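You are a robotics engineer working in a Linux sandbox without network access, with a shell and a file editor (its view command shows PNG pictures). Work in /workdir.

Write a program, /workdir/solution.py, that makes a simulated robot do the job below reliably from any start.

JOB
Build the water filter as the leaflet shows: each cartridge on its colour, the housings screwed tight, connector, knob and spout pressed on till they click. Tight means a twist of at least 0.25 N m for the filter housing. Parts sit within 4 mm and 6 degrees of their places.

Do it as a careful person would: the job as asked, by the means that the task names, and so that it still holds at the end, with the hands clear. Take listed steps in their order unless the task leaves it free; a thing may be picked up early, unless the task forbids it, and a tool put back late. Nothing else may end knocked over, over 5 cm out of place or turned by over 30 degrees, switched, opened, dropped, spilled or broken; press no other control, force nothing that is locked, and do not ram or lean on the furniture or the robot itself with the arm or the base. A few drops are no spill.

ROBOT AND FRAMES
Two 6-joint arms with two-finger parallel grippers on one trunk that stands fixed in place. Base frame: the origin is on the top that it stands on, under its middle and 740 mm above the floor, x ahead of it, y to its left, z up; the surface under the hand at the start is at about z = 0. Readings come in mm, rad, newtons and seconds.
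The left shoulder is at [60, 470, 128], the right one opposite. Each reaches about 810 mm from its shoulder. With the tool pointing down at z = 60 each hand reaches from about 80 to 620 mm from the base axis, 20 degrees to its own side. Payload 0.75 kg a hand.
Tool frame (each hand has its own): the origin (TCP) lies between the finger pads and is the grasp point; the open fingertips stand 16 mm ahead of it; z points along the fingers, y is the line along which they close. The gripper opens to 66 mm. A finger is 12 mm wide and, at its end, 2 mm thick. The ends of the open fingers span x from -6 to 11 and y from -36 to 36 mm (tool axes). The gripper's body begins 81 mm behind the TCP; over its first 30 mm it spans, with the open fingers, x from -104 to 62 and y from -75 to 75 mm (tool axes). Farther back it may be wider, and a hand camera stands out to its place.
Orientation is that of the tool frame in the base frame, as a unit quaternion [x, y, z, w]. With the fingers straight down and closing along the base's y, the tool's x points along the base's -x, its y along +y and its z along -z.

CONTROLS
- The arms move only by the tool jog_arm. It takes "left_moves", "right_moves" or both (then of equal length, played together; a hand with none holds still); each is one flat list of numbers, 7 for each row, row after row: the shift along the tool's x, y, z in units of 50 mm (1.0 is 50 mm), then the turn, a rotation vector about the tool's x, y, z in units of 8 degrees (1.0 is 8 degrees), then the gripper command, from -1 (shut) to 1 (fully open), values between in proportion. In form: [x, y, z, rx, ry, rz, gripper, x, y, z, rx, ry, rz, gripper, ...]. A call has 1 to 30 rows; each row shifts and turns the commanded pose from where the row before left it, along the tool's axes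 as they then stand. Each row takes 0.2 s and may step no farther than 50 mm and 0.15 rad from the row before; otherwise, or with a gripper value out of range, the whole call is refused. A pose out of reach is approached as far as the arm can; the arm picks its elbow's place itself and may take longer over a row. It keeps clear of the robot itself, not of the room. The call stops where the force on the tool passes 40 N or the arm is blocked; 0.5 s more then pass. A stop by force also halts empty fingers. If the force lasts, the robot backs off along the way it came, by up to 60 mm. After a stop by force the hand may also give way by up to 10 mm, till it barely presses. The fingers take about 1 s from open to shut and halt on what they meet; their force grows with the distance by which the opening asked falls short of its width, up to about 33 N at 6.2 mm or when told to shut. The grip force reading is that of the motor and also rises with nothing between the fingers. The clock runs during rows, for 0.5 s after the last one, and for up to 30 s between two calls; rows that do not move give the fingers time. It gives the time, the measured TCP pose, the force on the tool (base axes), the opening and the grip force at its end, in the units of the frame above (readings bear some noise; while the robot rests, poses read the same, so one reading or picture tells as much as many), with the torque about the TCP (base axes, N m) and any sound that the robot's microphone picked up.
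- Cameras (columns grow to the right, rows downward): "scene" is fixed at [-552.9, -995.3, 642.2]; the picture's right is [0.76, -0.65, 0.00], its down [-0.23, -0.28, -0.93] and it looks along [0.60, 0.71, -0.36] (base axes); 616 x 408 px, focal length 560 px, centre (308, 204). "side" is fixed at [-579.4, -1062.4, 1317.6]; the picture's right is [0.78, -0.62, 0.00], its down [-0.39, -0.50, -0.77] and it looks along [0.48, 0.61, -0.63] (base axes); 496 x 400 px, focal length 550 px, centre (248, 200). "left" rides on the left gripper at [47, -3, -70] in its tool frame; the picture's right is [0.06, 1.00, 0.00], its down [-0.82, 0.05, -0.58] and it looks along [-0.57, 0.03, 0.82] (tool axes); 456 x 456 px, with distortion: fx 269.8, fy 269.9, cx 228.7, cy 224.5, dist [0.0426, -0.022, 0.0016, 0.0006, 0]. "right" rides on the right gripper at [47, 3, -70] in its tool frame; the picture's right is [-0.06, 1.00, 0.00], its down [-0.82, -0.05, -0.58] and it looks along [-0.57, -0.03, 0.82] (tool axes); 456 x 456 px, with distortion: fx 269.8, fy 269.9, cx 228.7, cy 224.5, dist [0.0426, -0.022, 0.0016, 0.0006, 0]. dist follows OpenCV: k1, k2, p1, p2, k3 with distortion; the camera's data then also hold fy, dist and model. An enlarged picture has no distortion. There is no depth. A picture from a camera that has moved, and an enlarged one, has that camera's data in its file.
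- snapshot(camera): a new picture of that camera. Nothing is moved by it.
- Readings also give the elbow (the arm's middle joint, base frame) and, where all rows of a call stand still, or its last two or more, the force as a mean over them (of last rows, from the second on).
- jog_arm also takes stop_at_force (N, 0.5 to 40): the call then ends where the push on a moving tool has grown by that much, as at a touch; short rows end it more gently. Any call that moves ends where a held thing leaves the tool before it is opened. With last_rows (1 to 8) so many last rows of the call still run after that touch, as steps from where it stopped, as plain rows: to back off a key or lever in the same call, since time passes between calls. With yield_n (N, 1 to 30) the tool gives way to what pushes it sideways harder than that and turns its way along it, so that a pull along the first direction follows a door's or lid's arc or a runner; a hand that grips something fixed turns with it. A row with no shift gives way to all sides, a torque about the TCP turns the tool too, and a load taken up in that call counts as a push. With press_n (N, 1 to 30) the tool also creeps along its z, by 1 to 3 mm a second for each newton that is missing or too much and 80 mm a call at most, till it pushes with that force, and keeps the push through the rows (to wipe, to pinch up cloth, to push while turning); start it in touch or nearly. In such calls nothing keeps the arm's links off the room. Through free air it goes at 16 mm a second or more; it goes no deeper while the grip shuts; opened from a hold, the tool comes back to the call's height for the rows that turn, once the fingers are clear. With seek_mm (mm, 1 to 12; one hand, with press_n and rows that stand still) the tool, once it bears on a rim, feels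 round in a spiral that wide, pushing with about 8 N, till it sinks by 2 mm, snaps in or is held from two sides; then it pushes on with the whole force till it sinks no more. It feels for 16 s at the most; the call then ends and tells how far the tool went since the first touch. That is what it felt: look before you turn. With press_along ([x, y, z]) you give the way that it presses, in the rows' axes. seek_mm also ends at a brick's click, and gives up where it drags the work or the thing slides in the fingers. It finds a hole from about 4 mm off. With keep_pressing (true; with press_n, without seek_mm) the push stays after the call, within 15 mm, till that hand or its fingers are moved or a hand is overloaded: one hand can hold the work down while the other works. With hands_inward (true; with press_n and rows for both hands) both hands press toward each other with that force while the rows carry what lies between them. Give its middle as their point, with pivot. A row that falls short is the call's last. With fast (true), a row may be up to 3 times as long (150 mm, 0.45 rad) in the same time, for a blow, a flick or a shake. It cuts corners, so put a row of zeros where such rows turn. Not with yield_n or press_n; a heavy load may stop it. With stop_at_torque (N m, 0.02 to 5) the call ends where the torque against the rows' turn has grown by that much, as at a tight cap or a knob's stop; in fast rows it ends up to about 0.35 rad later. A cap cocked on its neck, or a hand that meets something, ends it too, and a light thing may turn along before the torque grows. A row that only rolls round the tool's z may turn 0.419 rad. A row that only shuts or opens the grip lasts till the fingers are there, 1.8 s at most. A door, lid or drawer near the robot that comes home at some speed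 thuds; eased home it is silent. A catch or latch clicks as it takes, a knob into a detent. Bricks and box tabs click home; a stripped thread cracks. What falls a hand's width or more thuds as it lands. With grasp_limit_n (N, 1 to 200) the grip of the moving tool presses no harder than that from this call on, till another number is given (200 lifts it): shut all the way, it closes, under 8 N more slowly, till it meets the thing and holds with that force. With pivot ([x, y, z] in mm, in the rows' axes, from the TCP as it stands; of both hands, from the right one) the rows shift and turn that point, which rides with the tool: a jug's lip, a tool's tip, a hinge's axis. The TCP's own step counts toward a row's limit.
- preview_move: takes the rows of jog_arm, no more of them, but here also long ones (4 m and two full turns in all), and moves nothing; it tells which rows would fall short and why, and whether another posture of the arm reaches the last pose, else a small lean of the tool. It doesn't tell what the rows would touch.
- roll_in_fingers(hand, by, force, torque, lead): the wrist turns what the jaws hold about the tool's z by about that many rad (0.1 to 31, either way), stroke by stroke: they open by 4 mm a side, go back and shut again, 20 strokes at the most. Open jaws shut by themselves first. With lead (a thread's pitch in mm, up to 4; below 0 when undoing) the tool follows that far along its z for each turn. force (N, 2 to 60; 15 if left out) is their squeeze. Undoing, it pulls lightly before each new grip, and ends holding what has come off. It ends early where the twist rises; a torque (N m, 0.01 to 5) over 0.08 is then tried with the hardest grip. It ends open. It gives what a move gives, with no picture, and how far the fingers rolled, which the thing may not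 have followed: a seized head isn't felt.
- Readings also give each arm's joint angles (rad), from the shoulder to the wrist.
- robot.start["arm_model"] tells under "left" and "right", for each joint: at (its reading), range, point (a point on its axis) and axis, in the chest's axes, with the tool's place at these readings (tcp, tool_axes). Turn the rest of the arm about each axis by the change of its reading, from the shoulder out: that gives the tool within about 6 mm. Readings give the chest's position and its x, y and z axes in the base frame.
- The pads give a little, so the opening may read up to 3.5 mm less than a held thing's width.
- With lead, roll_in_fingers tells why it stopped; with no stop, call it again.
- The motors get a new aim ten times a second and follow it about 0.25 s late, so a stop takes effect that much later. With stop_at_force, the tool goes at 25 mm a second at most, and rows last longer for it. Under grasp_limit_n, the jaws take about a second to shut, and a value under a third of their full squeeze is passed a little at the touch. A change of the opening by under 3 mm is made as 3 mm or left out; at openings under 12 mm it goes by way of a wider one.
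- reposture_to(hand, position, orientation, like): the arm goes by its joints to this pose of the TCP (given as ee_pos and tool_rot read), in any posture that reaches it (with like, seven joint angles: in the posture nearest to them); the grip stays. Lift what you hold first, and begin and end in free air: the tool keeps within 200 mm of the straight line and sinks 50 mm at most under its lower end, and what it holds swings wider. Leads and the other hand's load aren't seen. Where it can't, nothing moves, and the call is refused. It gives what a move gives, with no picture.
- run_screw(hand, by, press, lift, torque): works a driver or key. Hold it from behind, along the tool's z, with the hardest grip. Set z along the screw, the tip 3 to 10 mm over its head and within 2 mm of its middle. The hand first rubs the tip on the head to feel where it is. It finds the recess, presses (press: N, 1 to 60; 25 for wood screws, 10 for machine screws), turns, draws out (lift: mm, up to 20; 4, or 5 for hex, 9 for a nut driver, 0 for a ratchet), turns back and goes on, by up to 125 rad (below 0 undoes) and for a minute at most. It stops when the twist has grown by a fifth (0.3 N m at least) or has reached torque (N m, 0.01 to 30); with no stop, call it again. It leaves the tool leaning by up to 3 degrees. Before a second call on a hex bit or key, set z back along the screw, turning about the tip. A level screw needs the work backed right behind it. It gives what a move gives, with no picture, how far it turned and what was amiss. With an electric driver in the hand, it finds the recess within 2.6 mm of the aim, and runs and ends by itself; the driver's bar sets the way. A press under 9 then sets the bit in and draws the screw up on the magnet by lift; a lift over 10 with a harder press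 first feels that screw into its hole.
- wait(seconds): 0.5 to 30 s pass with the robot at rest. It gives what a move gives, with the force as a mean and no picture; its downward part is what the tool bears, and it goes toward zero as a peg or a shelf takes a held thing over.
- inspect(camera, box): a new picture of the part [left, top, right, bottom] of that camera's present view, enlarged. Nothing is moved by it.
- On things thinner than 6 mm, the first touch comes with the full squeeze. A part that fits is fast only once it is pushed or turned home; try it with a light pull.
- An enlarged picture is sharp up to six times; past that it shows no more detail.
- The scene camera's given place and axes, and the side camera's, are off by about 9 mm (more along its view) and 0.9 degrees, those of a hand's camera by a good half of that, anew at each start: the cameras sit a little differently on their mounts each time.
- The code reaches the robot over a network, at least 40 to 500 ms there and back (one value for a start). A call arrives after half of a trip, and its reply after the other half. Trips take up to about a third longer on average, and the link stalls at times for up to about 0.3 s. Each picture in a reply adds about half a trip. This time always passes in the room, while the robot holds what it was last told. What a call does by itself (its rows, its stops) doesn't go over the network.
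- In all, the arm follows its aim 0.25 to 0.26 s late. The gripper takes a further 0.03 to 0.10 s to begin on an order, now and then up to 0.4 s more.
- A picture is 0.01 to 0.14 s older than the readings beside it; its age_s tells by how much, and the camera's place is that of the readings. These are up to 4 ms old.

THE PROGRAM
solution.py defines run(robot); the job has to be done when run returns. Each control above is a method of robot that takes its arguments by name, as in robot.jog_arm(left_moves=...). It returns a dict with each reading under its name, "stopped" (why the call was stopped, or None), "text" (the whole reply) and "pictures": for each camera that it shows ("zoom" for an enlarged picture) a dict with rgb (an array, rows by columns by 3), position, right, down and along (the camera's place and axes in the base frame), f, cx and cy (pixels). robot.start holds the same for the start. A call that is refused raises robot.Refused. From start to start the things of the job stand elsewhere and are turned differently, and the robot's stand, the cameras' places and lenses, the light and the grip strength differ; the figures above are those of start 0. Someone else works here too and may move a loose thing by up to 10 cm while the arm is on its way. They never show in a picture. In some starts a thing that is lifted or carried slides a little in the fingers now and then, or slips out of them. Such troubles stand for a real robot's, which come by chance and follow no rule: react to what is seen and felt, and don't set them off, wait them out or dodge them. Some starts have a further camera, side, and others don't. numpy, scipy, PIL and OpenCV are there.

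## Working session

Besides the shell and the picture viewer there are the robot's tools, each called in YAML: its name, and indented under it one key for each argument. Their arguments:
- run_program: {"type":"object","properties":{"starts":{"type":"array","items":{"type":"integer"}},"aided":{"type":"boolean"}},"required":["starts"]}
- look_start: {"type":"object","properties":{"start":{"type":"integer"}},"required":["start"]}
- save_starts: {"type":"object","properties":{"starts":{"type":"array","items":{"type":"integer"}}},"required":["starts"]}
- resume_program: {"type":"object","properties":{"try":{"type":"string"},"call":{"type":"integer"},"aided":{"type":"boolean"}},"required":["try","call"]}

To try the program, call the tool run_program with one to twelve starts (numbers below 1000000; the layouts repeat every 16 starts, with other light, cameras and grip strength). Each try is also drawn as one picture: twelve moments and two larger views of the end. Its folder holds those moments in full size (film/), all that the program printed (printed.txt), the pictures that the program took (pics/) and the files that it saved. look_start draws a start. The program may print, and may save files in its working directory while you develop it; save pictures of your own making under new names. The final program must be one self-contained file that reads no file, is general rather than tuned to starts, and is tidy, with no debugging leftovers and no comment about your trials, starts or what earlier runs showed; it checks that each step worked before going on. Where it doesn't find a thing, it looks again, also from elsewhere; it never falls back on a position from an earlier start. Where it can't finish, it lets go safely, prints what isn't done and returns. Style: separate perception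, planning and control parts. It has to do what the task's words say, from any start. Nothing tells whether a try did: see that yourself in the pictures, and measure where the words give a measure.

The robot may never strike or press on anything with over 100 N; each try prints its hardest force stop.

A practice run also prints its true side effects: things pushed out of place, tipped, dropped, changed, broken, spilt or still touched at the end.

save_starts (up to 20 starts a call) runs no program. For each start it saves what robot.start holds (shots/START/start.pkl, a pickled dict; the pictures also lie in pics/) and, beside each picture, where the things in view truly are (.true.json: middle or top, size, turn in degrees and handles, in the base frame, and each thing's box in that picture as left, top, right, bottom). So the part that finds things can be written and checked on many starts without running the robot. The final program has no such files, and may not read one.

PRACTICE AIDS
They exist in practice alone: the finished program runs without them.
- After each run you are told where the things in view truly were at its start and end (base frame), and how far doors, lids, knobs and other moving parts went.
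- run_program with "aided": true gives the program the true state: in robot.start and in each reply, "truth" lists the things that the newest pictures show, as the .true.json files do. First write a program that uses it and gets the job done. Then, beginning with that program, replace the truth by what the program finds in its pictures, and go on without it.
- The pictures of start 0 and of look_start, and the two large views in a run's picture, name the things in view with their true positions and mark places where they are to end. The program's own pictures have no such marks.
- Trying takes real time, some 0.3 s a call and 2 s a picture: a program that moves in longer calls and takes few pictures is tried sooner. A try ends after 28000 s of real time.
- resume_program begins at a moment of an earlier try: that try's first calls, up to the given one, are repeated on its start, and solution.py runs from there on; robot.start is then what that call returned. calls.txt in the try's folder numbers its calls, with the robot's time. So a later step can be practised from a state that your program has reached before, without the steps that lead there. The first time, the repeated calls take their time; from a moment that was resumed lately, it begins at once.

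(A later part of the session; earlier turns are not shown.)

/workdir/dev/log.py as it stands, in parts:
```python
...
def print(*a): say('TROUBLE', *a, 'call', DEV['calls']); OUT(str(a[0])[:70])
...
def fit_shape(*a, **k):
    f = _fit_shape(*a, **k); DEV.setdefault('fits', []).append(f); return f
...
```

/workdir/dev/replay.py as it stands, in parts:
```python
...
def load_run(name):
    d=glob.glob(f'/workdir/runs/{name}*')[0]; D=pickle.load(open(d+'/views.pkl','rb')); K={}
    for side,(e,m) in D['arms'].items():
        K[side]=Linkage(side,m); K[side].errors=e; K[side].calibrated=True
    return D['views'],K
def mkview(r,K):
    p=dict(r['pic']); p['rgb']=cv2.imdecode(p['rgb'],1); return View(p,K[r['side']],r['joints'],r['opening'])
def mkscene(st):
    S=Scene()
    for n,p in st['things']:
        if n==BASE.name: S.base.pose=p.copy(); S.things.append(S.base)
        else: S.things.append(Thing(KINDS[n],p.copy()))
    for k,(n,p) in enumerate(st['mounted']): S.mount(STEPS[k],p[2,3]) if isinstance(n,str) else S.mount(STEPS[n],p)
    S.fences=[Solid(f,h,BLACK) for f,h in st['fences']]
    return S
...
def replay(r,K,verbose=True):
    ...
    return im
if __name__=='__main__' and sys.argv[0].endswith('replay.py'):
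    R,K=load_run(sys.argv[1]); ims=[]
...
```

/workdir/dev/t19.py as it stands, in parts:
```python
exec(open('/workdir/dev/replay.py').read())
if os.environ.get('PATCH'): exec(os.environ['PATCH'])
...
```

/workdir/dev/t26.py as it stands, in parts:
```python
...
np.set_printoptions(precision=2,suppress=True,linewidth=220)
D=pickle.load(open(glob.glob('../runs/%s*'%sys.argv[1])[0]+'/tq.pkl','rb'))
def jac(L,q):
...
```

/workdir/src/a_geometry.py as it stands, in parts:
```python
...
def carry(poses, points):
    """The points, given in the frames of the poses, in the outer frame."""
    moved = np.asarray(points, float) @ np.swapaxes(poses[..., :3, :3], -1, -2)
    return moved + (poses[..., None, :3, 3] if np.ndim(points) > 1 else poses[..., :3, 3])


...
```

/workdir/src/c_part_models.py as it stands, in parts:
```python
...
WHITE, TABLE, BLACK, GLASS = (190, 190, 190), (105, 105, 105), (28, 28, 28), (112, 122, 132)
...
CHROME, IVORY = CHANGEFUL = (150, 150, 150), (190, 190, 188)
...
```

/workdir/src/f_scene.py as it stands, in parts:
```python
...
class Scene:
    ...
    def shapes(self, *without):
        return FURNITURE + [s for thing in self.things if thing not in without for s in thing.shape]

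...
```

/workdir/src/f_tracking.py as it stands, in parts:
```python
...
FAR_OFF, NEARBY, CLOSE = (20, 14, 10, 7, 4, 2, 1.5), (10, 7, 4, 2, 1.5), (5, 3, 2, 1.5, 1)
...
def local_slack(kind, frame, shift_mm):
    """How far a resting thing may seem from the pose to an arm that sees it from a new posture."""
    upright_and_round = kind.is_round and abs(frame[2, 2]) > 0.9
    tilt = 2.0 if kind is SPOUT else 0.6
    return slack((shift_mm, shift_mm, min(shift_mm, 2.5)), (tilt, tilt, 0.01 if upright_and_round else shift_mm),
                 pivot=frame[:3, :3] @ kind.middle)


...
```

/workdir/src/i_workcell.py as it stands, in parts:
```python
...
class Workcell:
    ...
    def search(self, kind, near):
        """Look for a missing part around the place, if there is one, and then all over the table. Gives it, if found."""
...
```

```bash
cd /workdir; ls runs/055_start78; for s in 78 91 95; do echo == $s; awk '/^! STEP 11/{f=1} f' runs/055_start$s/trace.txt | awk '/> insert/{g=1} g' | cut -c1-220; done | head -150
```

```text
calls.txt
ck00.pkl
ck01.pkl
ck02.pkl
ck03.pkl
ck04.pkl
ck05.pkl
ck06.pkl
ck07.pkl
ck08.pkl
ck09.pkl
ck10.pkl
ck11.pkl
ck12.pkl
film
film.png
pics
printed.txt
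solution.py
trace.txt
views.pkl
== 78
  > insert 1305
  > hover 1305
   view #113 vs reading [-0.5, 0.01, 0.02]
   track_base #113 True 0.75/0.05/52 0.74/0.05/49 d[ 0.5 -0.5  0.6] r[-0.1 -0.2  0.3] at [151.5 -73.2  29.2] TRUE [151. -75.  29.] y96 t0 z[0.0, 58.0]
   view #114 vs reading [0.47, -0.02, -0.19]
   view #115 vs reading [0.29, 0.34, -0.34]
!   witness [114, 115] True base 0.81/68 0.79/184 best 0.79/90 d[-1.1  2.   3.4] r[ -0.1   1.1 -10.6] yaw 86.6 base yaw 97.2 tilt 1.7 TRUE [144.  90. 201.] y96 t1 z[121.0, 282.0]
      1315 adv14.0 left74.2 off2.7 tw5.6 push-14(0) lag-2.1 lat3 w8.6
      1316 adv14.0 left60.9 off0.4 tw1.7 push0(1) lag-1.4 lat1 w8.6
      1317 adv14.0 left47.8 off1.3 tw0.4 push1(2) lag-0.5 lat1 w8.6
      1318 adv11.5 left36.9 off0.7 tw0.5 push0(2) lag0.1 lat0 w8.6
      1319 adv5.5 left31.0 off0.2 tw0.5 push0(2) lag-0.3 lat0 w8.6
      1320 adv2.2 left28.9 off0.6 tw0.3 push0(2) lag-0.3 lat1 w8.6
      1321 adv1.5 left27.5 off0.5 tw0.4 push0(2) lag-0.1 lat0 w8.6
   view #116 vs reading [-0.52, -0.2, 0.13]
   track_base #116 True 0.84/0.40/78 d[-0.3  0.1 -0.4] r[ 0.2 -0.2 -0.1] at [151.1 -73.1  28.8] TRUE [151. -75.  29.] y96 t0 z[0.0, 58.0]
   view #117 vs reading [-0.21, -0.05, 0.18]
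   view #118 vs reading [0.27, -0.19, -0.11]
!   witness [117, 118] True base 0.79/83 0.86/114 best 0.96/133 d[-0.4  0.8 -0.6] r[ 1.1 -0.1  8.9] yaw 106.1 base yaw 97.0 tilt 1.1 TRUE [143.  94. 142.] y107 t1 z[62.0, 222.0]
  > enter 1327
      1328 adv2.5 left17.3 off2.0 tw4.0 push-3(-1) lag-7.3 lat6 w8.6
      1329 adv0.0 left18.2 off0.5 tw1.1 push-4(-2) lag-6.3 lat5 w8.6
      1330 adv2.0 left15.9 off0.4 tw0.2 push-3(-1) lag-6.7 lat5 w8.6
      1331 adv1.5 left15.8 off0.8 tw0.2 push-0(2) lag-5.3 lat3 w8.6
      1332 adv1.5 left15.7 off0.9 tw0.4 push-0(2) lag-3.8 lat4 w8.6
      1333 adv1.5 left15.5 off0.8 tw0.5 push1(3) lag-2.5 lat3 w8.6
      1334 adv1.5 left15.4 off0.9 tw0.8 push2(4) lag-1.2 lat2 w8.6
      1335 adv1.5 left14.8 off0.4 tw0.7 push0(2) lag-0.2 lat0 w8.6
      1336 adv1.5 left11.8 off2.8 tw0.4 push0(-0) lag-1.7 lat4 w8.6
      1337 adv2.5 left8.5 off2.5 tw0.6 push1(1) lag-2.6 lat4 w8.6
      1338 adv1.5 left7.8 off1.8 tw0.4 push3(3) lag-1.8 lat4 w8.6
      1339 adv1.5 left7.7 off1.8 tw0.4 push3(2) lag-1.5 lat2 w8.6
      1340 adv1.5 left6.8 off1.0 tw0.3 push3(3) lag-0.9 lat3 w8.6
      1341 adv2.0 left6.6 off0.7 tw0.1 push4(4) lag-0.2 lat2 w8.6
      1342 adv2.0 left5.8 off1.1 tw0.3 push3(2) lag0.3 lat1 w8.6
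      1343 adv2.0 left4.1 off1.3 tw0.2 push2(2) lag0.6 lat0 w8.6
      1344 adv2.0 left2.0 off1.0 tw0.1 push2(3) lag0.6 lat0 w8.6
      1345 adv2.0 left0.6 off1.1 tw0.2 push1(3) lag1.1 lat1 w8.6
      1346 adv2.0 left0.4 off0.1 tw0.4 push3(5) lag2.9 lat1 w8.6
      1347 adv2.0 left0.1 off0.1 tw0.4 push7(10) lag4.7 lat2 w8.6
      1348 adv2.0 left0.1 off1.3 tw0.6 push7(9) lag6.0 lat2 w8.6
      1349 adv2.0 left0.0 off1.7 tw0.6 push9(11) lag7.3 lat2 w8.6
      1350 adv2.0 left-0.0 off2.4 tw1.0 push9(11) lag8.5 lat2 w8.6
      1351 adv2.0 left-0.4 off2.6 tw1.2 push12(14) lag9.5 lat1 w8.6
      1352 adv2.0 left-0.4 off2.6 tw1.4 push12(14) lag10.9 lat2 w8.6
      1353 adv2.0 left-0.5 off3.2 tw1.8 push14(16) lag12.2 lat2 w8.6
!   HEARD snap call 1354
      1354 adv2.0 left-1.7 off1.1 tw0.7 push11(13) lag12.2 lat4 w8.6
!   enter True left -1.6 push -1 call 1355
  > let_go 1355
      1357 adv8.0 left81.1 off3.8 tw0.6 push-9(5) lag3.9 lat5 w27.5
      1358 adv11.1 left69.8 off2.0 tw0.6 push-9(5) lag3.8 lat2 w27.5
      1359 adv20.1 left49.2 off2.0 tw0.2 push-0(4) lag3.2 lat1 w27.5
      1360 adv36.6 left12.6 off1.9 tw0.3 push-2(2) lag3.3 lat1 w27.5
      1361 adv12.6 left-0.1 off0.7 tw0.2 push-1(3) lag3.2 lat0 w27.5
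! END call 1361 t 1862 real 3091
== 91
  > insert 1087
  > hover 1087
   view #119 vs reading [-0.1, 0.11, -0.22]
   track_base #119 True 0.52/0.50/57 0.52/0.49/60 d[ 1.1 -2.   0.7] r[ 0.  -0.2  0.5] at [372.7 154.1  29.1] TRUE [368. 157.  29.] y79 t0 z[0.0, 58.0]
   view #120 vs reading [0.33, -0.01, 0.3]
   view #121 vs reading [-0.04, -0.14, -0.14]
!   witness [120, 121] True base 0.74/89 0.73/106 best 0.79/128 d[ 0.5 -1.4 -3.5] r[-2.5  1.4 -5.3] yaw 73.5 base yaw 79.3 tilt 2.4 TRUE [411. 314. 154.] y77 t3 z[74.0, 235.0]
      1097 adv5.7 left25.0 off2.8 tw3.2 push-18(-4) lag-7.0 lat6 w16.7
      1098 adv0.0 left24.7 off0.9 tw0.9 push-19(-5) lag-7.3 lat6 w16.7
   view #122 vs reading [-0.15, -0.01, -0.11]
   track_base #122 True 0.64/0.51/55 d[ 0.3  0.  -0.5] r[-0.1  0.   0.1] at [373.  154.1  28.6] TRUE [368. 157.  29.] y79 t0 z[0.0, 58.0]
   view #123 vs reading [0.55, 0.34, -0.29]
   view #124 vs reading [0.13, 0.03, -0.09]
!   witness [123, 124] True base 0.80/90 0.78/106 best 0.80/156 d[-0.9 -0.5  1.6] r[0.1 0.1 1.5] yaw 80.1 base yaw 79.4 tilt 0.5 TRUE [407. 312. 144.] y82 t0 z[64.0, 224.0]
  > enter 1105
      1106 adv2.5 left28.6 off1.8 tw0.9 push-14(0) lag-3.2 lat6 w16.7
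      1107 adv2.5 left25.7 off0.5 tw0.5 push2(0) lag-3.6 lat6 w16.7
      1108 adv2.5 left23.4 off0.3 tw0.3 push0(-0) lag-3.4 lat0 w16.7
      1109 adv1.9 left22.5 off0.3 tw0.3 push1(1) lag-2.4 lat1 w16.7
      1110 adv1.5 left21.1 off0.3 tw0.2 push1(1) lag-2.4 lat1 w16.7
      1111 adv1.5 left20.2 off0.2 tw0.2 push2(2) lag-1.8 lat2 w16.7
      1112 adv2.0 left18.0 off0.1 tw0.1 push2(2) lag-1.9 lat1 w16.7
      1113 adv2.0 left17.6 off0.1 tw0.1 push6(6) lag-0.3 lat2 w16.7
      1114 adv2.5 left17.6 off0.2 tw0.1 push7(7) lag1.2 lat3 w16.7
      1115 adv2.5 left17.5 off0.2 tw0.3 push9(9) lag2.4 lat2 w16.7
      1116 adv2.5 left17.4 off0.3 tw0.5 push11(11) lag4.1 lat2 w16.7
      1117 adv2.5 left17.5 off0.5 tw0.7 push14(15) lag5.8 lat2 w16.7
!   enter False left 17.5 push 14 call 1117
      1119 adv7.0 left17.6 off0.6 tw0.9 push-10(4) lag8.9 lat0 w16.7
      1120 adv7.0 left10.9 off1.2 tw0.3 push-9(5) lag9.3 lat1 w16.7
      1121 adv10.9 left0.8 off0.9 tw0.3 push-0(4) lag10.1 lat0 w16.7
      1122 adv4.0 left34.5 off0.9 tw0.3 push-2(-2) lag-5.8 lat4 w16.7
      1123 adv4.1 left33.7 off1.2 tw0.7 push0(1) lag-2.5 lat4 w16.7
      1124 adv3.7 left31.1 off1.5 tw0.8 push-0(1) lag-1.4 lat4 w16.7
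      1125 adv2.3 left28.3 off0.9 tw0.2 push1(2) lag-2.0 lat4 w16.7
      1126 adv1.5 left27.0 off0.6 tw0.1 push-1(1) lag-1.8 lat1 w16.7
   view #125 vs reading [-0.05, 0.17, -0.06]
   track_base #125 True 0.52/0.52/56 d[-0.  -0.2  0.7] r[-0.2  0.  -0. ] at [373.  154.   29.2] TRUE [368. 157.  29.] y79 t0 z[0.0, 58.0]
   view #126 vs reading [0.16, 0.3, -0.06]
   view #127 vs reading [0.33, 0.07, -0.14]
!   witness [126, 127] True base 0.80/88 0.74/115 best 0.82/158 d[ 0.5 -0.7 -1.6] r[-0.5  0.6 -0.6] yaw 78.8 base yaw 79.4 tilt 0.5 TRUE [409. 311. 142.] y81 t0 z[62.0, 222.0]
  > enter 1133
      1134 adv2.5 left22.6 off0.6 tw0.7 push-1(1) lag-1.9 lat3 w16.7
      1135 adv1.5 left20.0 off0.6 tw0.3 push-1(0) lag-3.1 lat4 w16.7
      1136 adv2.0 left19.8 off0.7 tw0.1 push1(2) lag-1.2 lat2 w16.7
      1137 adv2.0 left18.6 off0.4 tw0.1 push1(1) lag-0.5 lat1 w16.7
      1138 adv2.0 left16.3 off0.4 tw0.1 push1(1) lag-0.7 lat0 w16.7
      1139 adv1.5 left15.9 off0.3 tw0.3 push4(5) lag0.4 lat2 w16.7
      1140 adv1.5 left15.6 off0.6 tw0.4 push7(8) lag1.6 lat2 w16.7
      1141 adv2.5 left15.6 off0.8 tw0.6 push8(9) lag3.3 lat3 w16.7
      1142 adv2.5 left15.6 off0.8 tw0.7 push10(11) lag4.3 lat3 w16.7
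      1143 adv2.5 left15.6 off0.9 tw0.8 push12(12) lag5.4 lat1 w16.7
      1144 adv2.5 left15.6 off1.0 tw1.1 push14(15) lag7.1 lat3 w16.7
!   enter False left 15.6 push 14 call 1144
      1146 adv7.0 left19.6 off0.8 tw1.3 push-9(5) lag7.9 lat3 w16.7
      1147 adv7.0 left14.6 off2.8 tw0.8 push-9(5) lag9.9 lat0 w16.7
      1148 adv10.9 left4.1 off0.8 tw0.2 push-0(5) lag10.3 lat1 w16.7
      1149 adv4.1 left-0.4 off0.4 tw0.3 push-0(5) lag9.9 lat0 w16.7
      1150 adv4.6 left35.8 off0.6 tw0.5 push-2(-1) lag-4.9 lat5 w16.7
      1151 adv4.9 left35.0 off2.3 tw1.1 push1(1) lag-0.8 lat1 w16.7
      1152 adv4.4 left31.5 off0.6 tw0.7 push1(2) lag0.1 lat2 w16.7
      1153 adv2.5 left28.5 off0.9 tw0.2 push0(2) lag-0.4 lat1 w16.7
      1154 adv1.5 left26.7 off0.2 tw0.2 push-0(2) lag-0.8 lat1 w16.7
   view #128 vs reading [-0.19, 0.11, -0.25]
   track_base #128 True 0.51/0.48/55 d[ 0.   0.1 -0.2] r[ 0.  -0.1 -0.1] at [373.  154.   29.1] TRUE [368. 157.  29.] y79 t0 z[0.0, 58.0]
   view #129 vs reading [0.23, -0.12, -0.09]
   view #130 vs reading [0.33, -0.08, -0.16]
!   witness [129, 130] True base 0.78/87 0.78/113 best 0.78/157 d[-0.7  1.1  0. ] r[ 0.6  0.2 -0.2] yaw 79.2 base yaw 79.3 tilt 0.6 TRUE [407. 311. 144.] y82 t0 z[64.0, 224.0]
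  > enter 1161
      1162 adv2.5 left24.2 off3.0 tw0.9 push1(2) lag-0.9 lat4 w16.7
      1163 adv2.3 left19.6 off1.6 tw0.4 push-2(-0) lag-3.1 lat3 w16.7
      1164 adv0.0 left19.0 off0.8 tw0.4 push-1(0) lag-3.7 lat7 w16.7
      1165 adv0.0 left19.3 off0.9 tw0.3 push-1(1) lag-3.4 lat6 w16.7
      1166 adv0.0 left19.3 off1.1 tw0.3 push-2(0) lag-3.4 lat6 w16.7
      1167 adv0.0 left19.5 off1.0 tw0.3 push-1(1) lag-3.3 lat4 w16.7
      1168 adv0.0 left19.9 off0.6 tw0.2 push-1(1) lag-2.9 lat4 w16.7
      1169 adv2.0 left19.9 off0.8 tw0.2 push-0(1) lag-0.9 lat4 w16.7
      1170 adv2.0 left18.5 off1.1 tw0.2 push-0(1) lag-0.3 lat0 w16.7
      1171 adv2.0 left16.1 off0.8 tw0.1 push-0(1) lag-0.7 lat1 w16.7
      1172 adv1.5 left14.8 off0.1 tw0.2 push0(2) lag-0.4 lat1 w16.7
      1173 adv1.5 left14.1 off1.0 tw0.2 push3(5) lag0.4 lat2 w16.7
      1174 adv2.5 left11.4 off1.6 tw0.3 push1(2) lag-0.9 lat1 w16.7
      1175 adv2.5 left9.4 off1.3 tw0.3 push0(2) lag-0.3 lat1 w16.7
      1176 adv1.5 left7.6 off1.6 tw0.2 push0(2) lag-0.7 lat1 w16.7
      1177 adv1.5 left6.9 off1.5 tw0.2 push-0(2) lag0.1 lat1 w16.7
      1178 adv2.0 left4.7 off1.9 tw0.3 push-1(1) lag-0.0 lat1 w16.7
      1179 adv2.0 left1.2 off1.9 tw0.4 push0(2) lag-1.5 lat0 w16.7
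      1180 adv2.0 left0.3 off1.7 tw0.3 push-0(2) lag-0.4 lat0 w16.7
      1181 adv2.0 left-1.1 off1.4 tw0.4 push4(6) lag0.1 lat3 w16.7
      1182 adv2.0 left-1.0 off1.4 tw0.4 push3(5) lag0.8 lat2 w16.7
      1183 adv2.0 left-1.1 off1.4 tw0.6 push7(10) lag2.7 lat2 w16.7
      1184 adv2.0 left-1.1 off1.4 tw0.8 push7(9) lag3.9 lat2 w16.7
```

```bash
cd /workdir; cat /tmp/sub.py; cat src/a_geometry.py | sed -n 1,211p
```

```text
def sub(path, a, b, n=1):
    path='/workdir/'+path; s=open(path).read(); assert a in s, (path,a); open(path,'w').write(s.replace(a,b) if n==0 else s.replace(a,b,n))
def between_(path, a, b, new):
    path='/workdir/'+path; s=open(path).read(); i=s.index(a); j=s.index(b,i) if b else len(s); open(path,'w').write(s[:i]+new+s[j:])
"""Builds the water filter: rings, cartridges, housings, knob, connector and spout.

Lengths are in mm, angles in rad, poses are 4 x 4 matrices in the base frame.
The file has five parts: geometry, models, perception, planning and control.
"""
import functools
import itertools
import re
from dataclasses import dataclass, field, replace

import cv2
import numpy as np
from scipy.linalg import block_diag
from scipy.optimize import least_squares
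from scipy.spatial.transform import Rotation

# ======================================================================
# Geometry
# ======================================================================

UP = np.array([0.0, 0.0, 1.0])
DEG = np.pi / 180


class Trouble(Exception):
    """A step did not work out; it may be tried anew."""


class OutOfReach(Trouble):
    """The arm can't go where it should."""


def unit(v):
    return v / np.maximum(np.linalg.norm(v, axis=-1, keepdims=True), 1e-12)


def turn(vector):
    return Rotation.from_rotvec(vector).as_matrix()


def turn_vector(matrix):
    return Rotation.from_matrix(matrix).as_rotvec()


def about(axis, angle):
    """Poses that turn by the angles about the x (0), y (1) or z (2) axis."""
    angle = np.asarray(angle, float)
    out = np.broadcast_to(np.eye(4), angle.shape + (4, 4)).copy()
    i, j = (axis + 1) % 3, (axis + 2) % 3
    out[..., i, i] = out[..., j, j] = np.cos(angle)
    out[..., j, i] = np.sin(angle)
    out[..., i, j] = -np.sin(angle)
    return out


def pose(rotation, position):
    out = np.eye(4)
    out[:3, :3], out[:3, 3] = rotation, position
    return out


def shift(x=0.0, y=0.0, z=0.0):
    return pose(np.eye(3), (x, y, z))


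def flat(x, y, yaw, z=0.0):
    return shift(x, y, z) @ about(2, yaw)


def inverse(poses):
    return np.linalg.inv(poses)


def carry(poses, points):
    """The points, given in the frames of the poses, in the outer frame."""
    moved = np.asarray(points, float) @ np.swapaxes(poses[..., :3, :3], -1, -2)
    return moved + (poses[..., None, :3, 3] if np.ndim(points) > 1 else poses[..., :3, 3])


def heading(frame):
    return np.arctan2(frame[1, 0], frame[0, 0])


def wrap(angle):
    return (angle + np.pi) % (2 * np.pi) - np.pi


def angle_between(a, b):
    return np.arccos(np.clip(np.sum(a * b, axis=-1), -1, 1))


def swing(a, b):
    """The smallest rotation that takes the direction a to the direction b."""
    return turn(unit(np.cross(a, b)) * angle_between(a, b))


def difference(a, b):
    """Shift and turn, in outer axes, that lead from pose b to pose a."""
    return np.r_[a[:3, 3] - b[:3, 3], turn_vector(a[:3, :3] @ b[:3, :3].T)]


def nudged(frame, step):
    return pose(turn(step[3:]) @ frame[:3, :3], frame[:3, 3] + step[:3])


def median_pose(poses):
    return nudged(poses[0], np.median([difference(frame, poses[0]) for frame in poses], 0))


def circle(radius, z, count=12, start=0.0, end=2 * np.pi):
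    a = start + (end - start) * (np.arange(count) + 0.5) / count
    return np.c_[radius * np.cos(a), radius * np.sin(a), np.full(count, z)]


def lattice(xs, ys, zs):
    return np.array(list(itertools.product(*map(np.atleast_1d, (xs, ys, zs)))), float)


@dataclass(frozen=True, eq=False)
class Solid:
    """A box, or a cylinder along z with an optional bore."""
    frame: np.ndarray
    half: np.ndarray
    colour: tuple
    radius: float = 1e4
    bore: float = 0.0
    rims: bool = True

    @property
    def is_round(self):
        return self.radius < 1e3


def tube(radius, low, high, colour, bore=0.0, at=(0, 0), rims=True):
    half = np.array([radius, radius, (high - low) / 2])
    return Solid(shift(*at, (low + high) / 2), half, colour, radius, bore, rims)


def cone(radii, low, high, colour):
    """A cone with these radii at its ends, as a pile of thin tubes."""
    levels = np.linspace(low, high, 4)
    return [tube(radius, a, b, colour, rims=False) for radius, a, b in zip(np.linspace(*radii, 7)[1::2], levels, levels[1:])]


def block(low, high, colour):
    low, high = np.array(low, float), np.array(high, float)
    return Solid(shift(*(low + high) / 2), (high - low) / 2, colour)


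def rod(radius, a, b, colour):
    a, b = np.array(a, float), np.array(b, float)
    half = np.array([radius, radius, np.linalg.norm(b - a) / 2])
    return Solid(pose(swing(UP, unit(b - a)), (a + b) / 2), half, colour, radius, rims=False)


def placed(solids, frame):
    return [replace(s, frame=frame @ s.frame) for s in solids]


def lowest_point(solids, frame):
    """The height of the lowest point of round solids, given in that frame."""
    return min(s.frame[2, 3] - abs(s.frame[2, 2]) * s.half[2] - np.hypot(*s.frame[2, :2]) * s.radius
               for s in placed(solids, frame))


def cast(solids, rays):
    """Distance to, and number of, the first solid along rays from the origin (-1: none)."""
    frames = np.array([s.frame for s in solids])
    half = np.array([s.half for s in solids])[:, None]
    radii = np.array([[s.radius, s.bore] for s in solids])
    o = -np.einsum("mj,mjk->mk", frames[:, :3, 3], frames[:, :3, :3])[:, None]
    d = rays @ frames[:, :3, :3]
    d = np.where(np.abs(d) < 1e-9, 1e-9, d)
    middle, width = -o / d, half / np.abs(d)
    enter, leave = (middle - width).max(2), (middle + width).min(2)
    slope = d[..., 0] ** 2 + d[..., 1] ** 2
    nearest = -(o[..., 0] * d[..., 0] + o[..., 1] * d[..., 1]) / slope
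    miss = (o[..., 0] ** 2 + o[..., 1] ** 2) / slope - nearest ** 2
    outer = np.sqrt(np.maximum(radii[:, :1] ** 2 / slope - miss, 0))
    inner = np.sqrt(np.maximum(radii[:, 1:] ** 2 / slope - miss, 0))
    enter, leave = np.maximum(enter, nearest - outer), np.minimum(leave, nearest + outer)
    enter = np.where((np.abs(enter - nearest) < inner) & (radii[:, 1:] > 0), nearest + inner, enter)
    enter = np.where((enter < leave) & (enter > 0), enter, np.inf)
    first = enter.argmin(0)
    distance = enter[first, np.arange(len(rays))]
    return distance, np.where(np.isfinite(distance), first, -1)


def distance_to(solids, points, limit=60.0):
    """Signed distance from the points to the nearest solid, cut off at the limit."""
    flat_points = points.reshape(-1, 3)
    best = np.full(len(flat_points), limit)
    if not len(flat_points):
        return best.reshape(points.shape[:-1])
    low, high = flat_points.min(0), flat_points.max(0)
    for s in solids:
        centre = s.frame[:3, 3]
        reach = np.abs(s.frame[:3, :3]) @ s.half + limit
        if np.any(centre + reach < low) or np.any(centre - reach > high):
            continue
        local = (flat_points - centre) @ s.frame[:3, :3]
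        over = np.abs(local) - s.half
        if s.is_round:
            radial = np.hypot(local[:, 0], local[:, 1])
            over[:, 0] = np.maximum(radial - s.radius, s.bore - radial if s.bore else -1e3)
            over[:, 1] = -1e3
        outside = np.maximum(over, 0)
        deepest = np.maximum(np.maximum(over[:, 0], over[:, 1]), over[:, 2])
        best = np.minimum(best, np.sqrt(np.einsum("ij,ij->i", outside, outside)) + np.minimum(deepest, 0))
    return best.reshape(points.shape[:-1])
```

```bash
cd /workdir; cat src/b_robot_model.py src/e_calibration.py; cat dev/mk.sh dev/build.sh
```

```text
# ======================================================================
# Models: the arms
# ======================================================================

UPPER_ARM, ELBOW_BEND = np.hypot(300, 59.55), np.arctan2(59.55, 300)
FOREARM, HAND_LENGTH = 300.0, 199.7
# The ranges that are used keep the elbow and the wrist from getting straight.
JOINT_LOW = np.array([-2.1, -1.815, 0.38, -3.05, 0.1, -3.05])
JOINT_HIGH = np.array([2.1, 1.222, 3.0, 3.05, 2.199, 3.05])
SHOULDERS = {"left": np.array([60.0, 470.0, 128.0]), "right": np.array([60.0, -470.0, 128.0])}
JOINT_SIGNS = {"left": np.array([-1, 1, 1, -1, 1, -1.0]), "right": np.ones(6)}
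FULL_OPENING = 66.0
FINGERTIP = 17.0
PADS = np.array([3.0, 0.0, 8.0])


class Linkage:
    """Kinematics of one arm, and how its true pose departs from the one that the motors read.

    `errors` holds six joint offsets, six joint compliances under the arm's own weight, the
    shift and turn of the hand camera on its mount, and those of the whole arm on the table.
    """
    EXPECTED = np.r_[np.zeros(6), np.array([0, 0, -0.05, 0.35, 0.4, 0]) * DEG, np.zeros(12)]
    SPREAD = np.r_[np.array([3, 0.7, 0.7, 4, 2, 3, 0.01, 0.04, 0.1, 0.2, 0.2, 0.01]) * DEG,
                   [5.0] * 3, [0.5 * DEG] * 3, 2.5, 2.5, 1.5, 0.25 * DEG, 0.25 * DEG, 0.01 * DEG]

    def __init__(self, side, mount):
        self.shoulder = SHOULDERS[side]
        self.mount = mount
        self.errors = self.EXPECTED.copy()
        self.calibrated = False

    def links(self, q):
        """Frames at the shoulder, elbow, wrist (before and after its pitch) and tool."""
        base = shift(*self.shoulder) @ about(2, q[..., 0])
        elbow = base @ about(1, q[..., 1] + ELBOW_BEND) @ shift(z=UPPER_ARM) @ about(1, q[..., 2] - ELBOW_BEND)
        forearm = elbow @ shift(z=FOREARM) @ about(2, q[..., 3])
        wrist = forearm @ about(1, q[..., 4])
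        return base, elbow, forearm, wrist, wrist @ about(2, q[..., 5]) @ shift(z=HAND_LENGTH)

    def forward(self, q):
        return self.links(q)[-1]

    def reach(self, wrists):
        """The first three joint angles that put the wrist at these places; NaN where none do."""
        w = wrists - self.shoulder
        c = ((w ** 2).sum(-1) - UPPER_ARM ** 2 - FOREARM ** 2) / (2 * UPPER_ARM * FOREARM)
        bend = np.arccos(np.where(np.abs(c) > 1, np.nan, c))
        lean = np.arctan2(np.hypot(w[..., 0], w[..., 1]), w[..., 2])
        lean = lean - np.arctan2(FOREARM * np.sin(bend), UPPER_ARM + FOREARM * np.cos(bend))
        return np.stack([np.arctan2(w[..., 1], w[..., 0]), lean - ELBOW_BEND, bend + ELBOW_BEND], -1)

    def solve(self, tools):
        q = self.reach(tools[..., :3, 3] - tools[..., :3, 2] * HAND_LENGTH)
        r = about(1, -q[..., 1] - q[..., 2]) @ about(2, -q[..., 0]) @ tools
        wrist = [np.arctan2(r[..., 1, 2], r[..., 0, 2]), np.arccos(np.clip(r[..., 2, 2], -1, 1)),
                 np.arctan2(r[..., 2, 1], -r[..., 2, 0])]
        return np.concatenate([q, np.stack(wrist, -1)], -1)

    def weight_torques(self, q):
        base, elbow, forearm, wrist, tool = self.links(q)
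        s, e, w = base[..., :3, 3], elbow[..., :3, 3], wrist[..., :3, 3]
        masses = [(1, (s + e) / 2), (2, (e + w) / 2), (5, carry(tool, [-5, 0, -110]))]
        joints = [(s, base[..., :3, 2]), (s, base[..., :3, 1]), (e, elbow[..., :3, 1]),
                  (w, forearm[..., :3, 2]), (w, wrist[..., :3, 1]), (w, wrist[..., :3, 2])]
        weight = -0.00785 * UP
        return np.stack([sum((np.cross(c - point, weight) * axis).sum(-1) for last, c in masses if last >= j)
                         for j, (point, axis) in enumerate(joints)], -1)

    def true_joints(self, read):
        return read + self.errors[:6] + self.errors[6:12] * self.weight_torques(read)

    def read_joints(self, true):
        return true - (self.true_joints(true - self.errors[:6]) - (true - self.errors[:6]))

    def footing(self):
        return nudged(shift(*self.shoulder), self.errors[18:]) @ shift(*-self.shoulder)

    def true_tool(self, read):
        """Where the tool truly is when the motors read these joint angles."""
        return self.footing() @ self.forward(self.true_joints(read))

    def readings_for(self, tools):
        """The joint angles to be read when the tool truly has these poses."""
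        return self.read_joints(self.solve(inverse(self.footing()) @ tools))

    def camera_mount(self):
        return nudged(self.mount, self.errors[12:18])


def joint_margin(q):
    """How far the joints are from their limits (negative: beyond them or out of reach)."""
    return np.nan_to_num(np.minimum(q - JOINT_LOW, JOINT_HIGH - q).min(-1), nan=-1.0)


# Cross-sections of a finger: z, its span in x, and its inner and outer face beyond half the opening.
FINGER_SECTIONS = np.array([[FINGERTIP, -1, 10, 0, 2], [0, -6, 14, 0, 9.5], [-20, -14, 19, 1.5, 18],
                            [-40, -24, 28, 3, 26], [-56, -24, 28, 4, 26]])


def finger_corners(opening, side, sections=FINGER_SECTIONS):
    return np.vstack([lattice([x0, x1], side * (opening / 2 + np.array([y0, y1])), z) for z, x0, x1, y0, y1 in sections])


def finger_points(opening):
    """Points on the surface of both fingers."""
    sections = np.array([[np.interp(-z, -FINGER_SECTIONS[:, 0], column) for column in FINGER_SECTIONS.T]
                         for z in (FINGERTIP, 9, 0, -12, -26, -40, -56)])
    corners = [finger_corners(opening, side, sections) for side in (1, -1)]
    backs = [lattice((x0 + x1) / 2, np.array([1, -1]) * (opening / 2 + y1), z) for z, x0, x1, _, y1 in sections[3:]]
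    return np.vstack(corners + backs)


# The hand behind its fingers, as balls (x, y, z, radius): rail, camera, motor, bracket and wrist.
HAND_BALLS = np.array([[x, y, -81, 14] for x in (-9, 9) for y in np.linspace(-65, 65, 7)]
                      + [[51, 0, -79, 15], [30, 0, -82, 8], [-10, 0, -112, 33], [-52, 0, -120, 20]]
                      + [[x, y, z, 20] for x, z in ((-97, -108), (-76, -118)) for y in (-8, 8)]
                      + [[-5, 6, -150, 42], [0, 0, -195, 38]], float)


def hand_balls(opening):
    fingers = finger_points(opening)
    return np.vstack([np.c_[fingers, np.zeros(len(fingers))], HAND_BALLS])


# ======================================================================
# Perception: calibrating the arms on the filter base
# ======================================================================


class Calibration:
    """Finds the errors of both arms, and the base's place, from how the base appears to the hands."""

    def __init__(self, linkages):
        self.linkages = list(linkages)
        self.sightings = {linkage: [] for linkage in self.linkages}
        self.base = None

    def begin(self, views):
        """Find the base in the view that shows it best, and then in the others."""
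        sightings = []
        for view in views:
            fit = spot_base(view)
            sightings.append((fit.merit * min(fit.count / 140, 1), view, fit))
            if sightings[-1][0] > 0.55:
                break
        merit, best_view, fit = max(sightings, key=lambda sighting: sighting[0])
        if merit < 0.3:
            raise Trouble("the base isn't to be seen")
        self.base = fit.pose
        self.add(best_view, fit)
        for view in views:
            if view is not best_view:
                self.use(view)

    def use(self, view):
        """Improve the calibration by the view, if that shows the base clearly."""
        view.locate()
        if view.shows(view.project(carry(self.base, SLAB_TOP * UP))):
            fit = spot_base(view, self.base)
            if fit.score > 0.6 and fit.likeness > 0.35 and fit.count > 80:
                self.add(view, fit)

    def add(self, view, fit):
        into_camera = np.kron(np.eye(2), view.from_world[:3, :3])
        covariance = np.linalg.inv(into_camera @ fit.information @ into_camera.T + slack(50, 20))
        covariance += np.linalg.inv(slack(0.2, 0.06))
        weights = np.linalg.cholesky(np.linalg.inv(covariance)).T
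        self.sightings[view.linkage].append((view.joints, view.from_world @ fit.pose, weights))
        self.solve()

    def misfits(self, linkage, base):
        joints, seen, weights = map(np.array, zip(*self.sightings[linkage]))
        predicted = inverse(linkage.true_tool(joints) @ linkage.camera_mount()) @ base
        turns = turn_vector(predicted[:, :3, :3] @ seen[:, :3, :3].transpose(0, 2, 1))
        return np.einsum("nij,nj->ni", weights, np.c_[predicted[:, :3, 3] - seen[:, :3, 3], turns])

    def solve(self):
        arms = [linkage for linkage in self.linkages if self.sightings[linkage]]

        def residuals(x):
            self.base = flat(x[0], x[1], x[2] * DEG)
            out = [x[3:]]
            for linkage, errors in zip(arms, x[3:].reshape(len(arms), -1)):
                linkage.errors = linkage.EXPECTED + errors * linkage.SPREAD
                misfit = self.misfits(linkage, self.base)
                out.append((misfit / (1 + (misfit ** 2).sum(1, keepdims=True) / 20) ** 0.4).ravel())
            return np.concatenate(out)

        start = [self.base[:2, 3], [heading(self.base) / DEG]] + [(k.errors - k.EXPECTED) / k.SPREAD for k in arms]
        residuals(least_squares(residuals, np.concatenate(start), ftol=1e-3, max_nfev=12).x)
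#!/bin/bash
# mk.sh STEPS [RUNDIR CKINDEX]: practice build; STEPS is a python expression or None
cd /workdir
if [ -n "$2" ]; then CK="'$(base64 -w0 runs/$2/ck$(printf %02d $3).pkl)'"; python3 -c "import pickle;print('resume at call',pickle.load(open('runs/$2/ck%02d.pkl'%$3,'rb'))['calls'])"; else CK=None; fi
printf "\ndef run(robot): dev_run(robot, $CK, $1)\n" > /tmp/tail.py
dev/build.sh dev/log.py $EXTRA /tmp/tail.py; python3 -m py_compile solution.py && rm -rf __pycache__
#!/bin/bash
# build.sh [extra files]: solution.py from the sources, with optional practice code appended
cd /workdir; cat src/*.py "$@" > solution.py
```

```bash
cd /workdir/dev; grep -a -H "track #[0-9]* False" ../runs/04[3-9]_*/trace.txt ../runs/05*/trace.txt | sed -e 's/  */ /g' -e 's#../runs/##' -e 's#/trace.txt:!##' | cut -c1-200 | grep -v 055_start88; cat > a_tmp.py <<'E'
exec(open('/workdir/dev/replay.py').read().split("if __name__")[0])
import subprocess,re
out=subprocess.run("grep -a -H 'track #[0-9]* False' ../runs/04[3-9]_*/trace.txt ../runs/05*/trace.txt",shell=True,capture_output=True,text=True).stdout
todo={}
for l in out.splitlines():
    todo.setdefault(l.split('/')[2],[]).append(int(re.search(r'#(\d+)',l)[1]))
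todo['055_start88']=[91,92,96,97,110,111,172]
for run,ns in todo.items():
    try: R,K=load_run(run)
    except Exception as e: print(run,e); continue
    for n in ns:
        r=R[n]; v=mkview(r,K)
        for name,st,a,b in r['uses']:
            if name!='track': continue
            S=mkscene(st); t=S.things[a]
            sh=[replace(s,colour=IVORY) if s.colour==WHITE else s for s in t.kind.shape]
            res=[]
            for shape in (t.kind.shape,sh):
              for reaches in ((CLOSE,) if b else (NEARBY,FAR_OFF)):
                f=fit_shape([v],shape,t.pose,local_slack(t.kind,t.pose,2 if b else 7),S.shapes(t),reaches)
                res.append('%.2f/%d %s'%(f.score,f.count,np.round(carry(f.pose,t.kind.middle)-t.middle,1)))
            tr=[x for x in r['truth'] if x['name']==t.kind.name]
            d=min([np.linalg.norm(np.array(x['centre'])-t.middle) for x in tr],default=-1)
            print(run,n,t.kind.name,'close' if b else 'far','true off %.0f'%d,' | '.join(res))
E
python3 a_tmp.py
```

```text
047_start48 track #96 False 0.00/0.02/171 0.00/0.02/169 d[0. 0. 0.] r[0. 0. 0.] at [467.6 66.3 6.9] TRUE [394. 130. 10.] y-53 t90 z[-4.0, 23.0]
047_start48 track #119 False 0.31/0.28/72 d[0. 0. 0.] r[0. 0. 0.] at [295.4 -87.2 61.8] TRUE [ 348. -113. 8.] y-171 t92 z[-4.0, 20.0]
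047_start51 track #87 False 0.00/-0.05/138 d[0. 0. 0.] r[0. 0. 0.] at [457.7 -64.3 9.6] TRUE [447. -10. 11.] y-135 t0 z[0.0, 21.0]
047_start52 track #61 False 0.11/0.35/139 0.08/0.19/188 0.12/0.57/146 0.11/0.49/144 d[0. 0. 0.] r[0. 0. 0.] at [ 230.4 -266.5 27.6] TRUE [ 287. -239. 28.] y140 t90 z[-11.0, 67.0]
047_start63 track #87 False 0.00/-0.07/158 d[0. 0. 0.] r[0. 0. 0.] at [ 325.4 -119.5 9.5] TRUE [ 263. -173. 11.] y138 t0 z[0.0, 21.0]
054_start64 track #68 False 0.08/0.15/157 0.08/0.20/199 0.06/0.31/187 0.08/0.24/170 d[0. 0. 0.] r[0. 0. 0.] at [ 307.5 -142.1 26.2] TRUE [ 356. -123. 28.] y-79 t90 z[-11.0, 67.0]
054_start67 track #92 False 0.00/-0.01/166 0.00/-0.03/167 d[0. 0. 0.] r[0. 0. 0.] at [211.5 -87.2 9.1] TRUE [156. -56. 10.] y-131 t90 z[-3.0, 22.0]
054_start69 track #73 False 0.03/0.31/136 0.02/0.35/155 0.04/0.61/165 0.02/0.67/189 d[0. 0. 0.] r[0. 0. 0.] at [ 189.3 -315.9 28. ] TRUE [ 247. -386. 28.] y-150 t90 z[-11.0, 66.0]
054_start77 track #90 False 0.06/0.25/147 0.03/0.26/133 0.08/0.64/146 0.11/0.61/148 0.08/0.35/82 d[0. 0. 0.] r[0. 0. 0.] at [ 72.3 -336.8 28.4] TRUE [ 97. -246. 28.] y175 t90 z[-4.0, 60.0]
055_start89 track #66 False 0.03/0.20/166 0.05/0.29/208 0.09/0.39/193 0.07/0.33/170 d[0. 0. 0.] r[0. 0. 0.] at [ 202.4 -200.3 28. ] TRUE [ 266. -193. 28.] y-69 t90 z[-11.0, 67.0]
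055_start92 track #79 False 0.15/0.28/176 0.19/0.14/132 0.09/0.17/134 0.09/0.04/184 d[0. 0. 0.] r[0. 0. 0.] at [ 530.4 -131.5 26.8] TRUE [ 517. -124. 28.] y83 t90 z[0.0, 56.0]
055_start92 track #86 False 0.11/0.16/152 0.10/0.13/191 0.04/0.25/159 0.07/0.23/136 0.12/0.38/154 0.13/0.38/154 d[0. 0. 0.] r[0. 0. 0.] at [350. 100. 28.3] TRUE [391. 133. 28.] y-49 t90 z[-11.0, 68.0]
055_start95 track #92 False 0.00/-0.01/116 d[0. 0. 0.] r[0. 0. 0.] at [ 324.8 -119.2 9. ] TRUE [384. -73. 11.] y162 t0 z[0.0, 21.0]
047_start48 96 hose connector close true off 97 0.00/171 [0. 0. 0.] | 0.00/171 [0. 0. 0.]
047_start48 119 filter spout far true off 80 0.26/70 [ 2.7 -8.4 -0.2] | 0.31/72 [ 0.8 -6.7  0. ] | 0.26/70 [ 2.7 -8.4 -0.2] | 0.31/72 [ 0.8 -6.7  0. ]
047_start51 87 flow knob close true off 55 0.00/138 [0. 0. 0.] | 0.00/138 [0. 0. 0.]
047_start52 61 filter housing far true off 63 0.07/140 [-1.8  1.1  0.4] | 0.11/139 [-2.5  4.5  1.5] | 0.09/196 [0.4 1.  1.5] | 0.14/190 [-4.2  3.   2.1]
047_start63 87 flow knob close true off 82 0.00/158 [ 0.   0.  -0.1] | 0.00/158 [ 0.   0.  -0.1]
054_start64 68 filter housing far true off 52 0.05/155 [ 0.7 -0.5  0.5] | 0.10/156 [2.4 8.8 1.9] | 0.05/206 [-2.1 -0.8  0.4] | 0.11/210 [-3.   8.4  1.2]
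054_start67 92 hose connector close true off 64 0.00/166 [0. 0. 0.] | 0.00/166 [0. 0. 0.]
054_start69 73 filter housing far true off 91 0.02/129 [-0.9  0.1 -0.1] | 0.03/134 [ 1.2  1.8 -0.1] | 0.01/153 [0.6 0.4 0. ] | 0.02/152 [5.7 3.8 0.1]
054_start77 90 filter housing far true off 94 0.07/147 [-0.4 -0.5 -0.8] | 0.07/144 [ 1.9 -4.5 -2.7] | 0.12/163 [-2.1 -3.  -2.4] | 0.12/147 [ 1.  -5.3 -1.1]
055_start88 91 filter housing far true off 9 0.37/93 [-0.3 -1.4 -1.1] | 0.31/93 [ 3.4 -1.5 -1.6] | 0.44/168 [-0.3 -0.7 -0.8] | 0.44/168 [-0.4 -0.9 -1. ]
055_start88 92 filter housing close true off 7 0.26/139 [-0.7 -0.7 -0.1] | 0.40/268 [-0.3  0.1  0.6]
055_start88 96 filter housing far true off 9 0.40/93 [ 0.2 -1.7 -1. ] | 0.31/94 [ 3.8 -1.7 -1.4] | 0.49/168 [ 0.  -0.8 -0.6] | 0.49/166 [ 0.  -1.2 -0.8]
055_start88 97 filter housing close true off 7 0.29/141 [-0.6  0.1  0.8] | 0.40/266 [-0.9  0.4  0.6]
055_start88 110 filter housing far true off 9 0.38/93 [-0.4 -1.7 -1.3] | 0.32/94 [ 3.3 -1.8 -1.7] | 0.50/166 [-0.5 -1.2 -1.2] | 0.50/166 [-0.6 -1.1 -1.1]
055_start88 111 filter housing close true off 7 0.20/132 [ 0.2 -0.2 -0.1] | 0.38/265 [0.1 0.4 0.8]
055_start88 172 filter housing far true off 10 0.40/95 [-0.1 -1.8 -0.8] | 0.31/94 [ 3.9 -1.4 -0.9] | 0.45/170 [-0.  -0.2  0.1] | 0.44/170 [ 0.  -0.1  0.1]
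055_start89 66 filter housing far true off 64 0.05/166 [-0.2  0.6  0.1] | 0.03/169 [-0.4  3.  -0.4] | 0.06/210 [1.  0.9 0.4] | 0.08/213 [5.4 5.2 0.4]
055_start92 79 filter housing far true off 15 0.13/174 [0.7 1.1 0.6] | 0.16/175 [ 2.7  2.4 -0.6] | 0.19/173 [0.7 1.1 0.6] | 0.18/173 [ 1.3  1.9 -0. ]
055_start92 86 filter housing far true off 53 0.11/152 [-2.9 -3.2  1.4] | 0.12/152 [-4.4 -4.2  1.5] | 0.12/210 [1.6 0.2 0.5] | 0.13/206 [ 3.   1.1 -0.6]
055_start95 92 flow knob close true off 75 0.00/116 [ 0. -0.  0.] | 0.00/116 [ 0. -0.  0.]
```

```bash
cd /workdir/dev; awk '/^! STEP 6/{f=1} /^! STEP 9/{f=0} f' ../runs/055_start92/trace.txt | grep -a -E '^!|track #' | cut -c1-220; python3 replay.py 055_start92 79 80 81 83 84 85
```

```text
! STEP 6 call 420 t 491 real 764
!  plan filter housing at [204. -14.] L slope 90 cost 0.5   
   track #65 True 0.38/0.78/77 0.27/0.45/132 0.11/0.28/117 0.08/0.27/117 0.78/0.75/79 0.20/0.34/141 d[-0.9  0.5 -0.2] r[-0.1 -0.  -0. ] at [203.1 -13.   49. ] TRUE [201. -14.  51.] y-76 t0 z[0.0, 102.0]
   track #66 True 0.48/0.67/139 0.28/0.34/240 d[-0.2 -0.2  0. ] r[-0.1  0.1 -0. ] at [202.9 -13.1  49. ] TRUE [201. -14.  51.] y-76 t0 z[0.0, 102.0]
!   picked w55.1 grip 33.1
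!   enter True left 2.6 push 9 call 474
!   seated #69 False 0.34 vs 0.30 [ 0.4 -0.3 -6.5] [ 0.9  0.3 -0. ] TRUE [109. 192.  99.] y-9 t0 z[48.0, 150.0]
!   seated #69 True 0.35 vs 0.35 [ 0.1  0.  -0. ] [-0.4 -0.1  0. ] TRUE [109. 192.  99.] y-9 t0 z[48.0, 150.0]
!   STOPPED jog_arm stopped in row 18 (left hand): the torque grew by the amount asked; the commanded pose is now the measured one call 524
! STEP 7 call 532 t 621 real 912
!  plan filter housing at [394. 117.] L slope 60 cost 2.8 f  
   track #72 True 0.59/0.68/81 0.39/0.39/144 0.54/0.66/87 0.39/0.39/151 d[ 3.6  1.6 -0.8] r[-0.   0.2  0.7] at [397.5 118.1  26.9] TRUE [393. 116.  28.] y-176 t90 z[0.0, 56.0]
   track #73 True 0.42/0.45/112 0.25/0.51/229 d[-0.8 -0.   0.2] r[ 0.  -0.   0.1] at [396.7 118.   27.1] TRUE [393. 116.  28.] y-176 t90 z[0.0, 56.0]
!   picked w55.1 grip 33.2
!    track_load #74 False 0.26/0.00/108 0.32/0.00/109 0.20/0.00/116 0.15/0.00/99 0.09/0.00/82 0.07/0.00/52 0.32/0.00/109 d[0. 0. 0.] r[0. 0. 0.] at [ 32.3 156.7 243. ] TRUE [ 32. 156. 245.] y23 t1 z[193.0, 297.0]
!    track_base #75 False 0.00/0.00/0 0.00/0.00/0 0.00/0.00/0 0.00/0.00/0 0.00/0.00/0 0.00/0.00/0 0.00/0.00/0 d[0. 0. 0.] r[0. 0. 0.] at [128.8 199.6  29.3] TRUE [127. 200.  29.] y23 t0 z[0.0, 58.0]
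!    track_load #75 False 0.24/0.00/51 0.30/0.00/44 0.24/0.00/30 0.23/0.00/18 0.00/0.00/0 0.00/0.00/0 0.38/0.00/45 d[0. 0. 0.] r[0. 0. 0.] at [ 32.2 156.6 110.6] TRUE [ 32. 156. 113.] y23 t1 z[62.0, 165.0]
!   enter True left -1.9 push 10 call 585
!   seated #76 False 0.27 vs 0.30 TRUE [ 31. 158.  99.] y23 t0 z[48.0, 150.0]
!   seated #77 True 0.57 vs 0.58 [-0.2 -0.3 -1. ] [ 0.4 -0.2  0. ] TRUE [ 31. 158.  99.] y23 t0 z[48.0, 150.0]
!   STOPPED jog_arm stopped in row 19 (left hand): the torque grew by the amount asked; the commanded pose is now the measured one call 635
! STEP 8 call 643 t 758 real 1059
!  plan filter housing at [ 530. -132.] R slope -45 cost 6.1   STAGE [305.8  74.5  28.3] up 0
!    track #79 False 0.15/0.28/176 0.19/0.14/132 0.09/0.17/134 0.09/0.04/184 d[0. 0. 0.] r[0. 0. 0.] at [ 530.4 -131.5   26.8] TRUE [ 517. -124.   28.] y83 t90 z[0.0, 56.0]
! TROUBLE filter housing: it has gone from its place call 646
!  plan filter housing at [ 519. -122.] R slope -45 cost 6.1   STAGE [305.8  74.5  28.3] up 0
   track #83 True 0.72/0.52/216 0.71/0.28/136 0.09/0.15/155 0.12/0.17/150 d[-0.5  0.   0.4] r[-0.3  0.  -0.1] at [ 519.  -121.6   25.8] TRUE [ 517. -124.   28.] y83 t90 z[0.0, 56.0]
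   track #84 True 0.48/0.38/232 0.64/0.10/158 d[0.2 0.2 0.2] r[ 0.1 -0.   0.3] at [ 518.9 -121.4   26.1] TRUE [ 517. -124.   28.] y83 t90 z[0.0, 56.0]
!   picked w54.8 grip 33.2
!    track_load #85 False 0.00/0.00/0 0.00/0.00/0 0.19/0.00/24 0.17/0.00/53 0.07/0.00/149 0.05/0.00/185 0.00/0.00/0 d[0. 0. 0.] r[0. 0. 0.] at [348.4  98.7  66.2] TRUE [347.  97.  66.] y-135 t90 z[38.0, 94.0]
!  plan filter housing at [350. 100.] L slope 30 cost 0.8 f  
!    track #86 False 0.11/0.16/152 0.10/0.13/191 0.04/0.25/159 0.07/0.23/136 0.12/0.38/154 0.13/0.38/154 d[0. 0. 0.] r[0. 0. 0.] at [350.  100.   28.3] TRUE [391. 133.  28.] y-49 t90 z[-11.0, 68.0]
! TROUBLE filter housing: it has gone from its place call 707
!  plan filter housing at [392. 134.] L slope 30 cost 0.9 f  
   track #99 True 0.61/0.28/163 0.31/0.26/198 0.05/0.32/137 0.06/0.26/176 0.13/0.52/169 d[-0.7  0.7 -0.3] r[-0.   0.1  0.1] at [391.3 134.6  26.9] TRUE [391. 133.  28.] y-49 t90 z[-11.0, 68.0]
   track #100 True 0.41/0.13/227 0.27/0.14/304 d[-0.2  0.   0.2] r[ 0.1 -0.1  0.1] at [391.  134.8  27.2] TRUE [391. 133.  28.] y-49 t90 z[-11.0, 68.0]
!   picked w54.4 grip 33.0
!    track_load #101 False 0.38/0.00/179 0.43/0.00/186 0.23/0.00/202 0.21/0.00/173 0.24/0.00/126 0.26/0.00/125 0.43/0.00/188 d[0. 0. 0.] r[0. 0. 0.] at [189.3 226.  243.9] TRUE [190. 225. 246.] y87 t1 z[194.0, 297.0]
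!   enter True left -0.3 push 7 call 794
!   seated #103 True 0.48 vs 0.48 [-0.2  0.  -0.4] [ 0.3 -0.4 -0. ] TRUE [187. 226.  99.] y87 t0 z[48.0, 150.0]
!   STOPPED jog_arm stopped in row 19 (left hand): the torque grew by the amount asked; the commanded pose is now the measured one call 842
[('track', False)]
[]
[]
[('track', True)]
[('track', True)]
[('track_load', False)]
```

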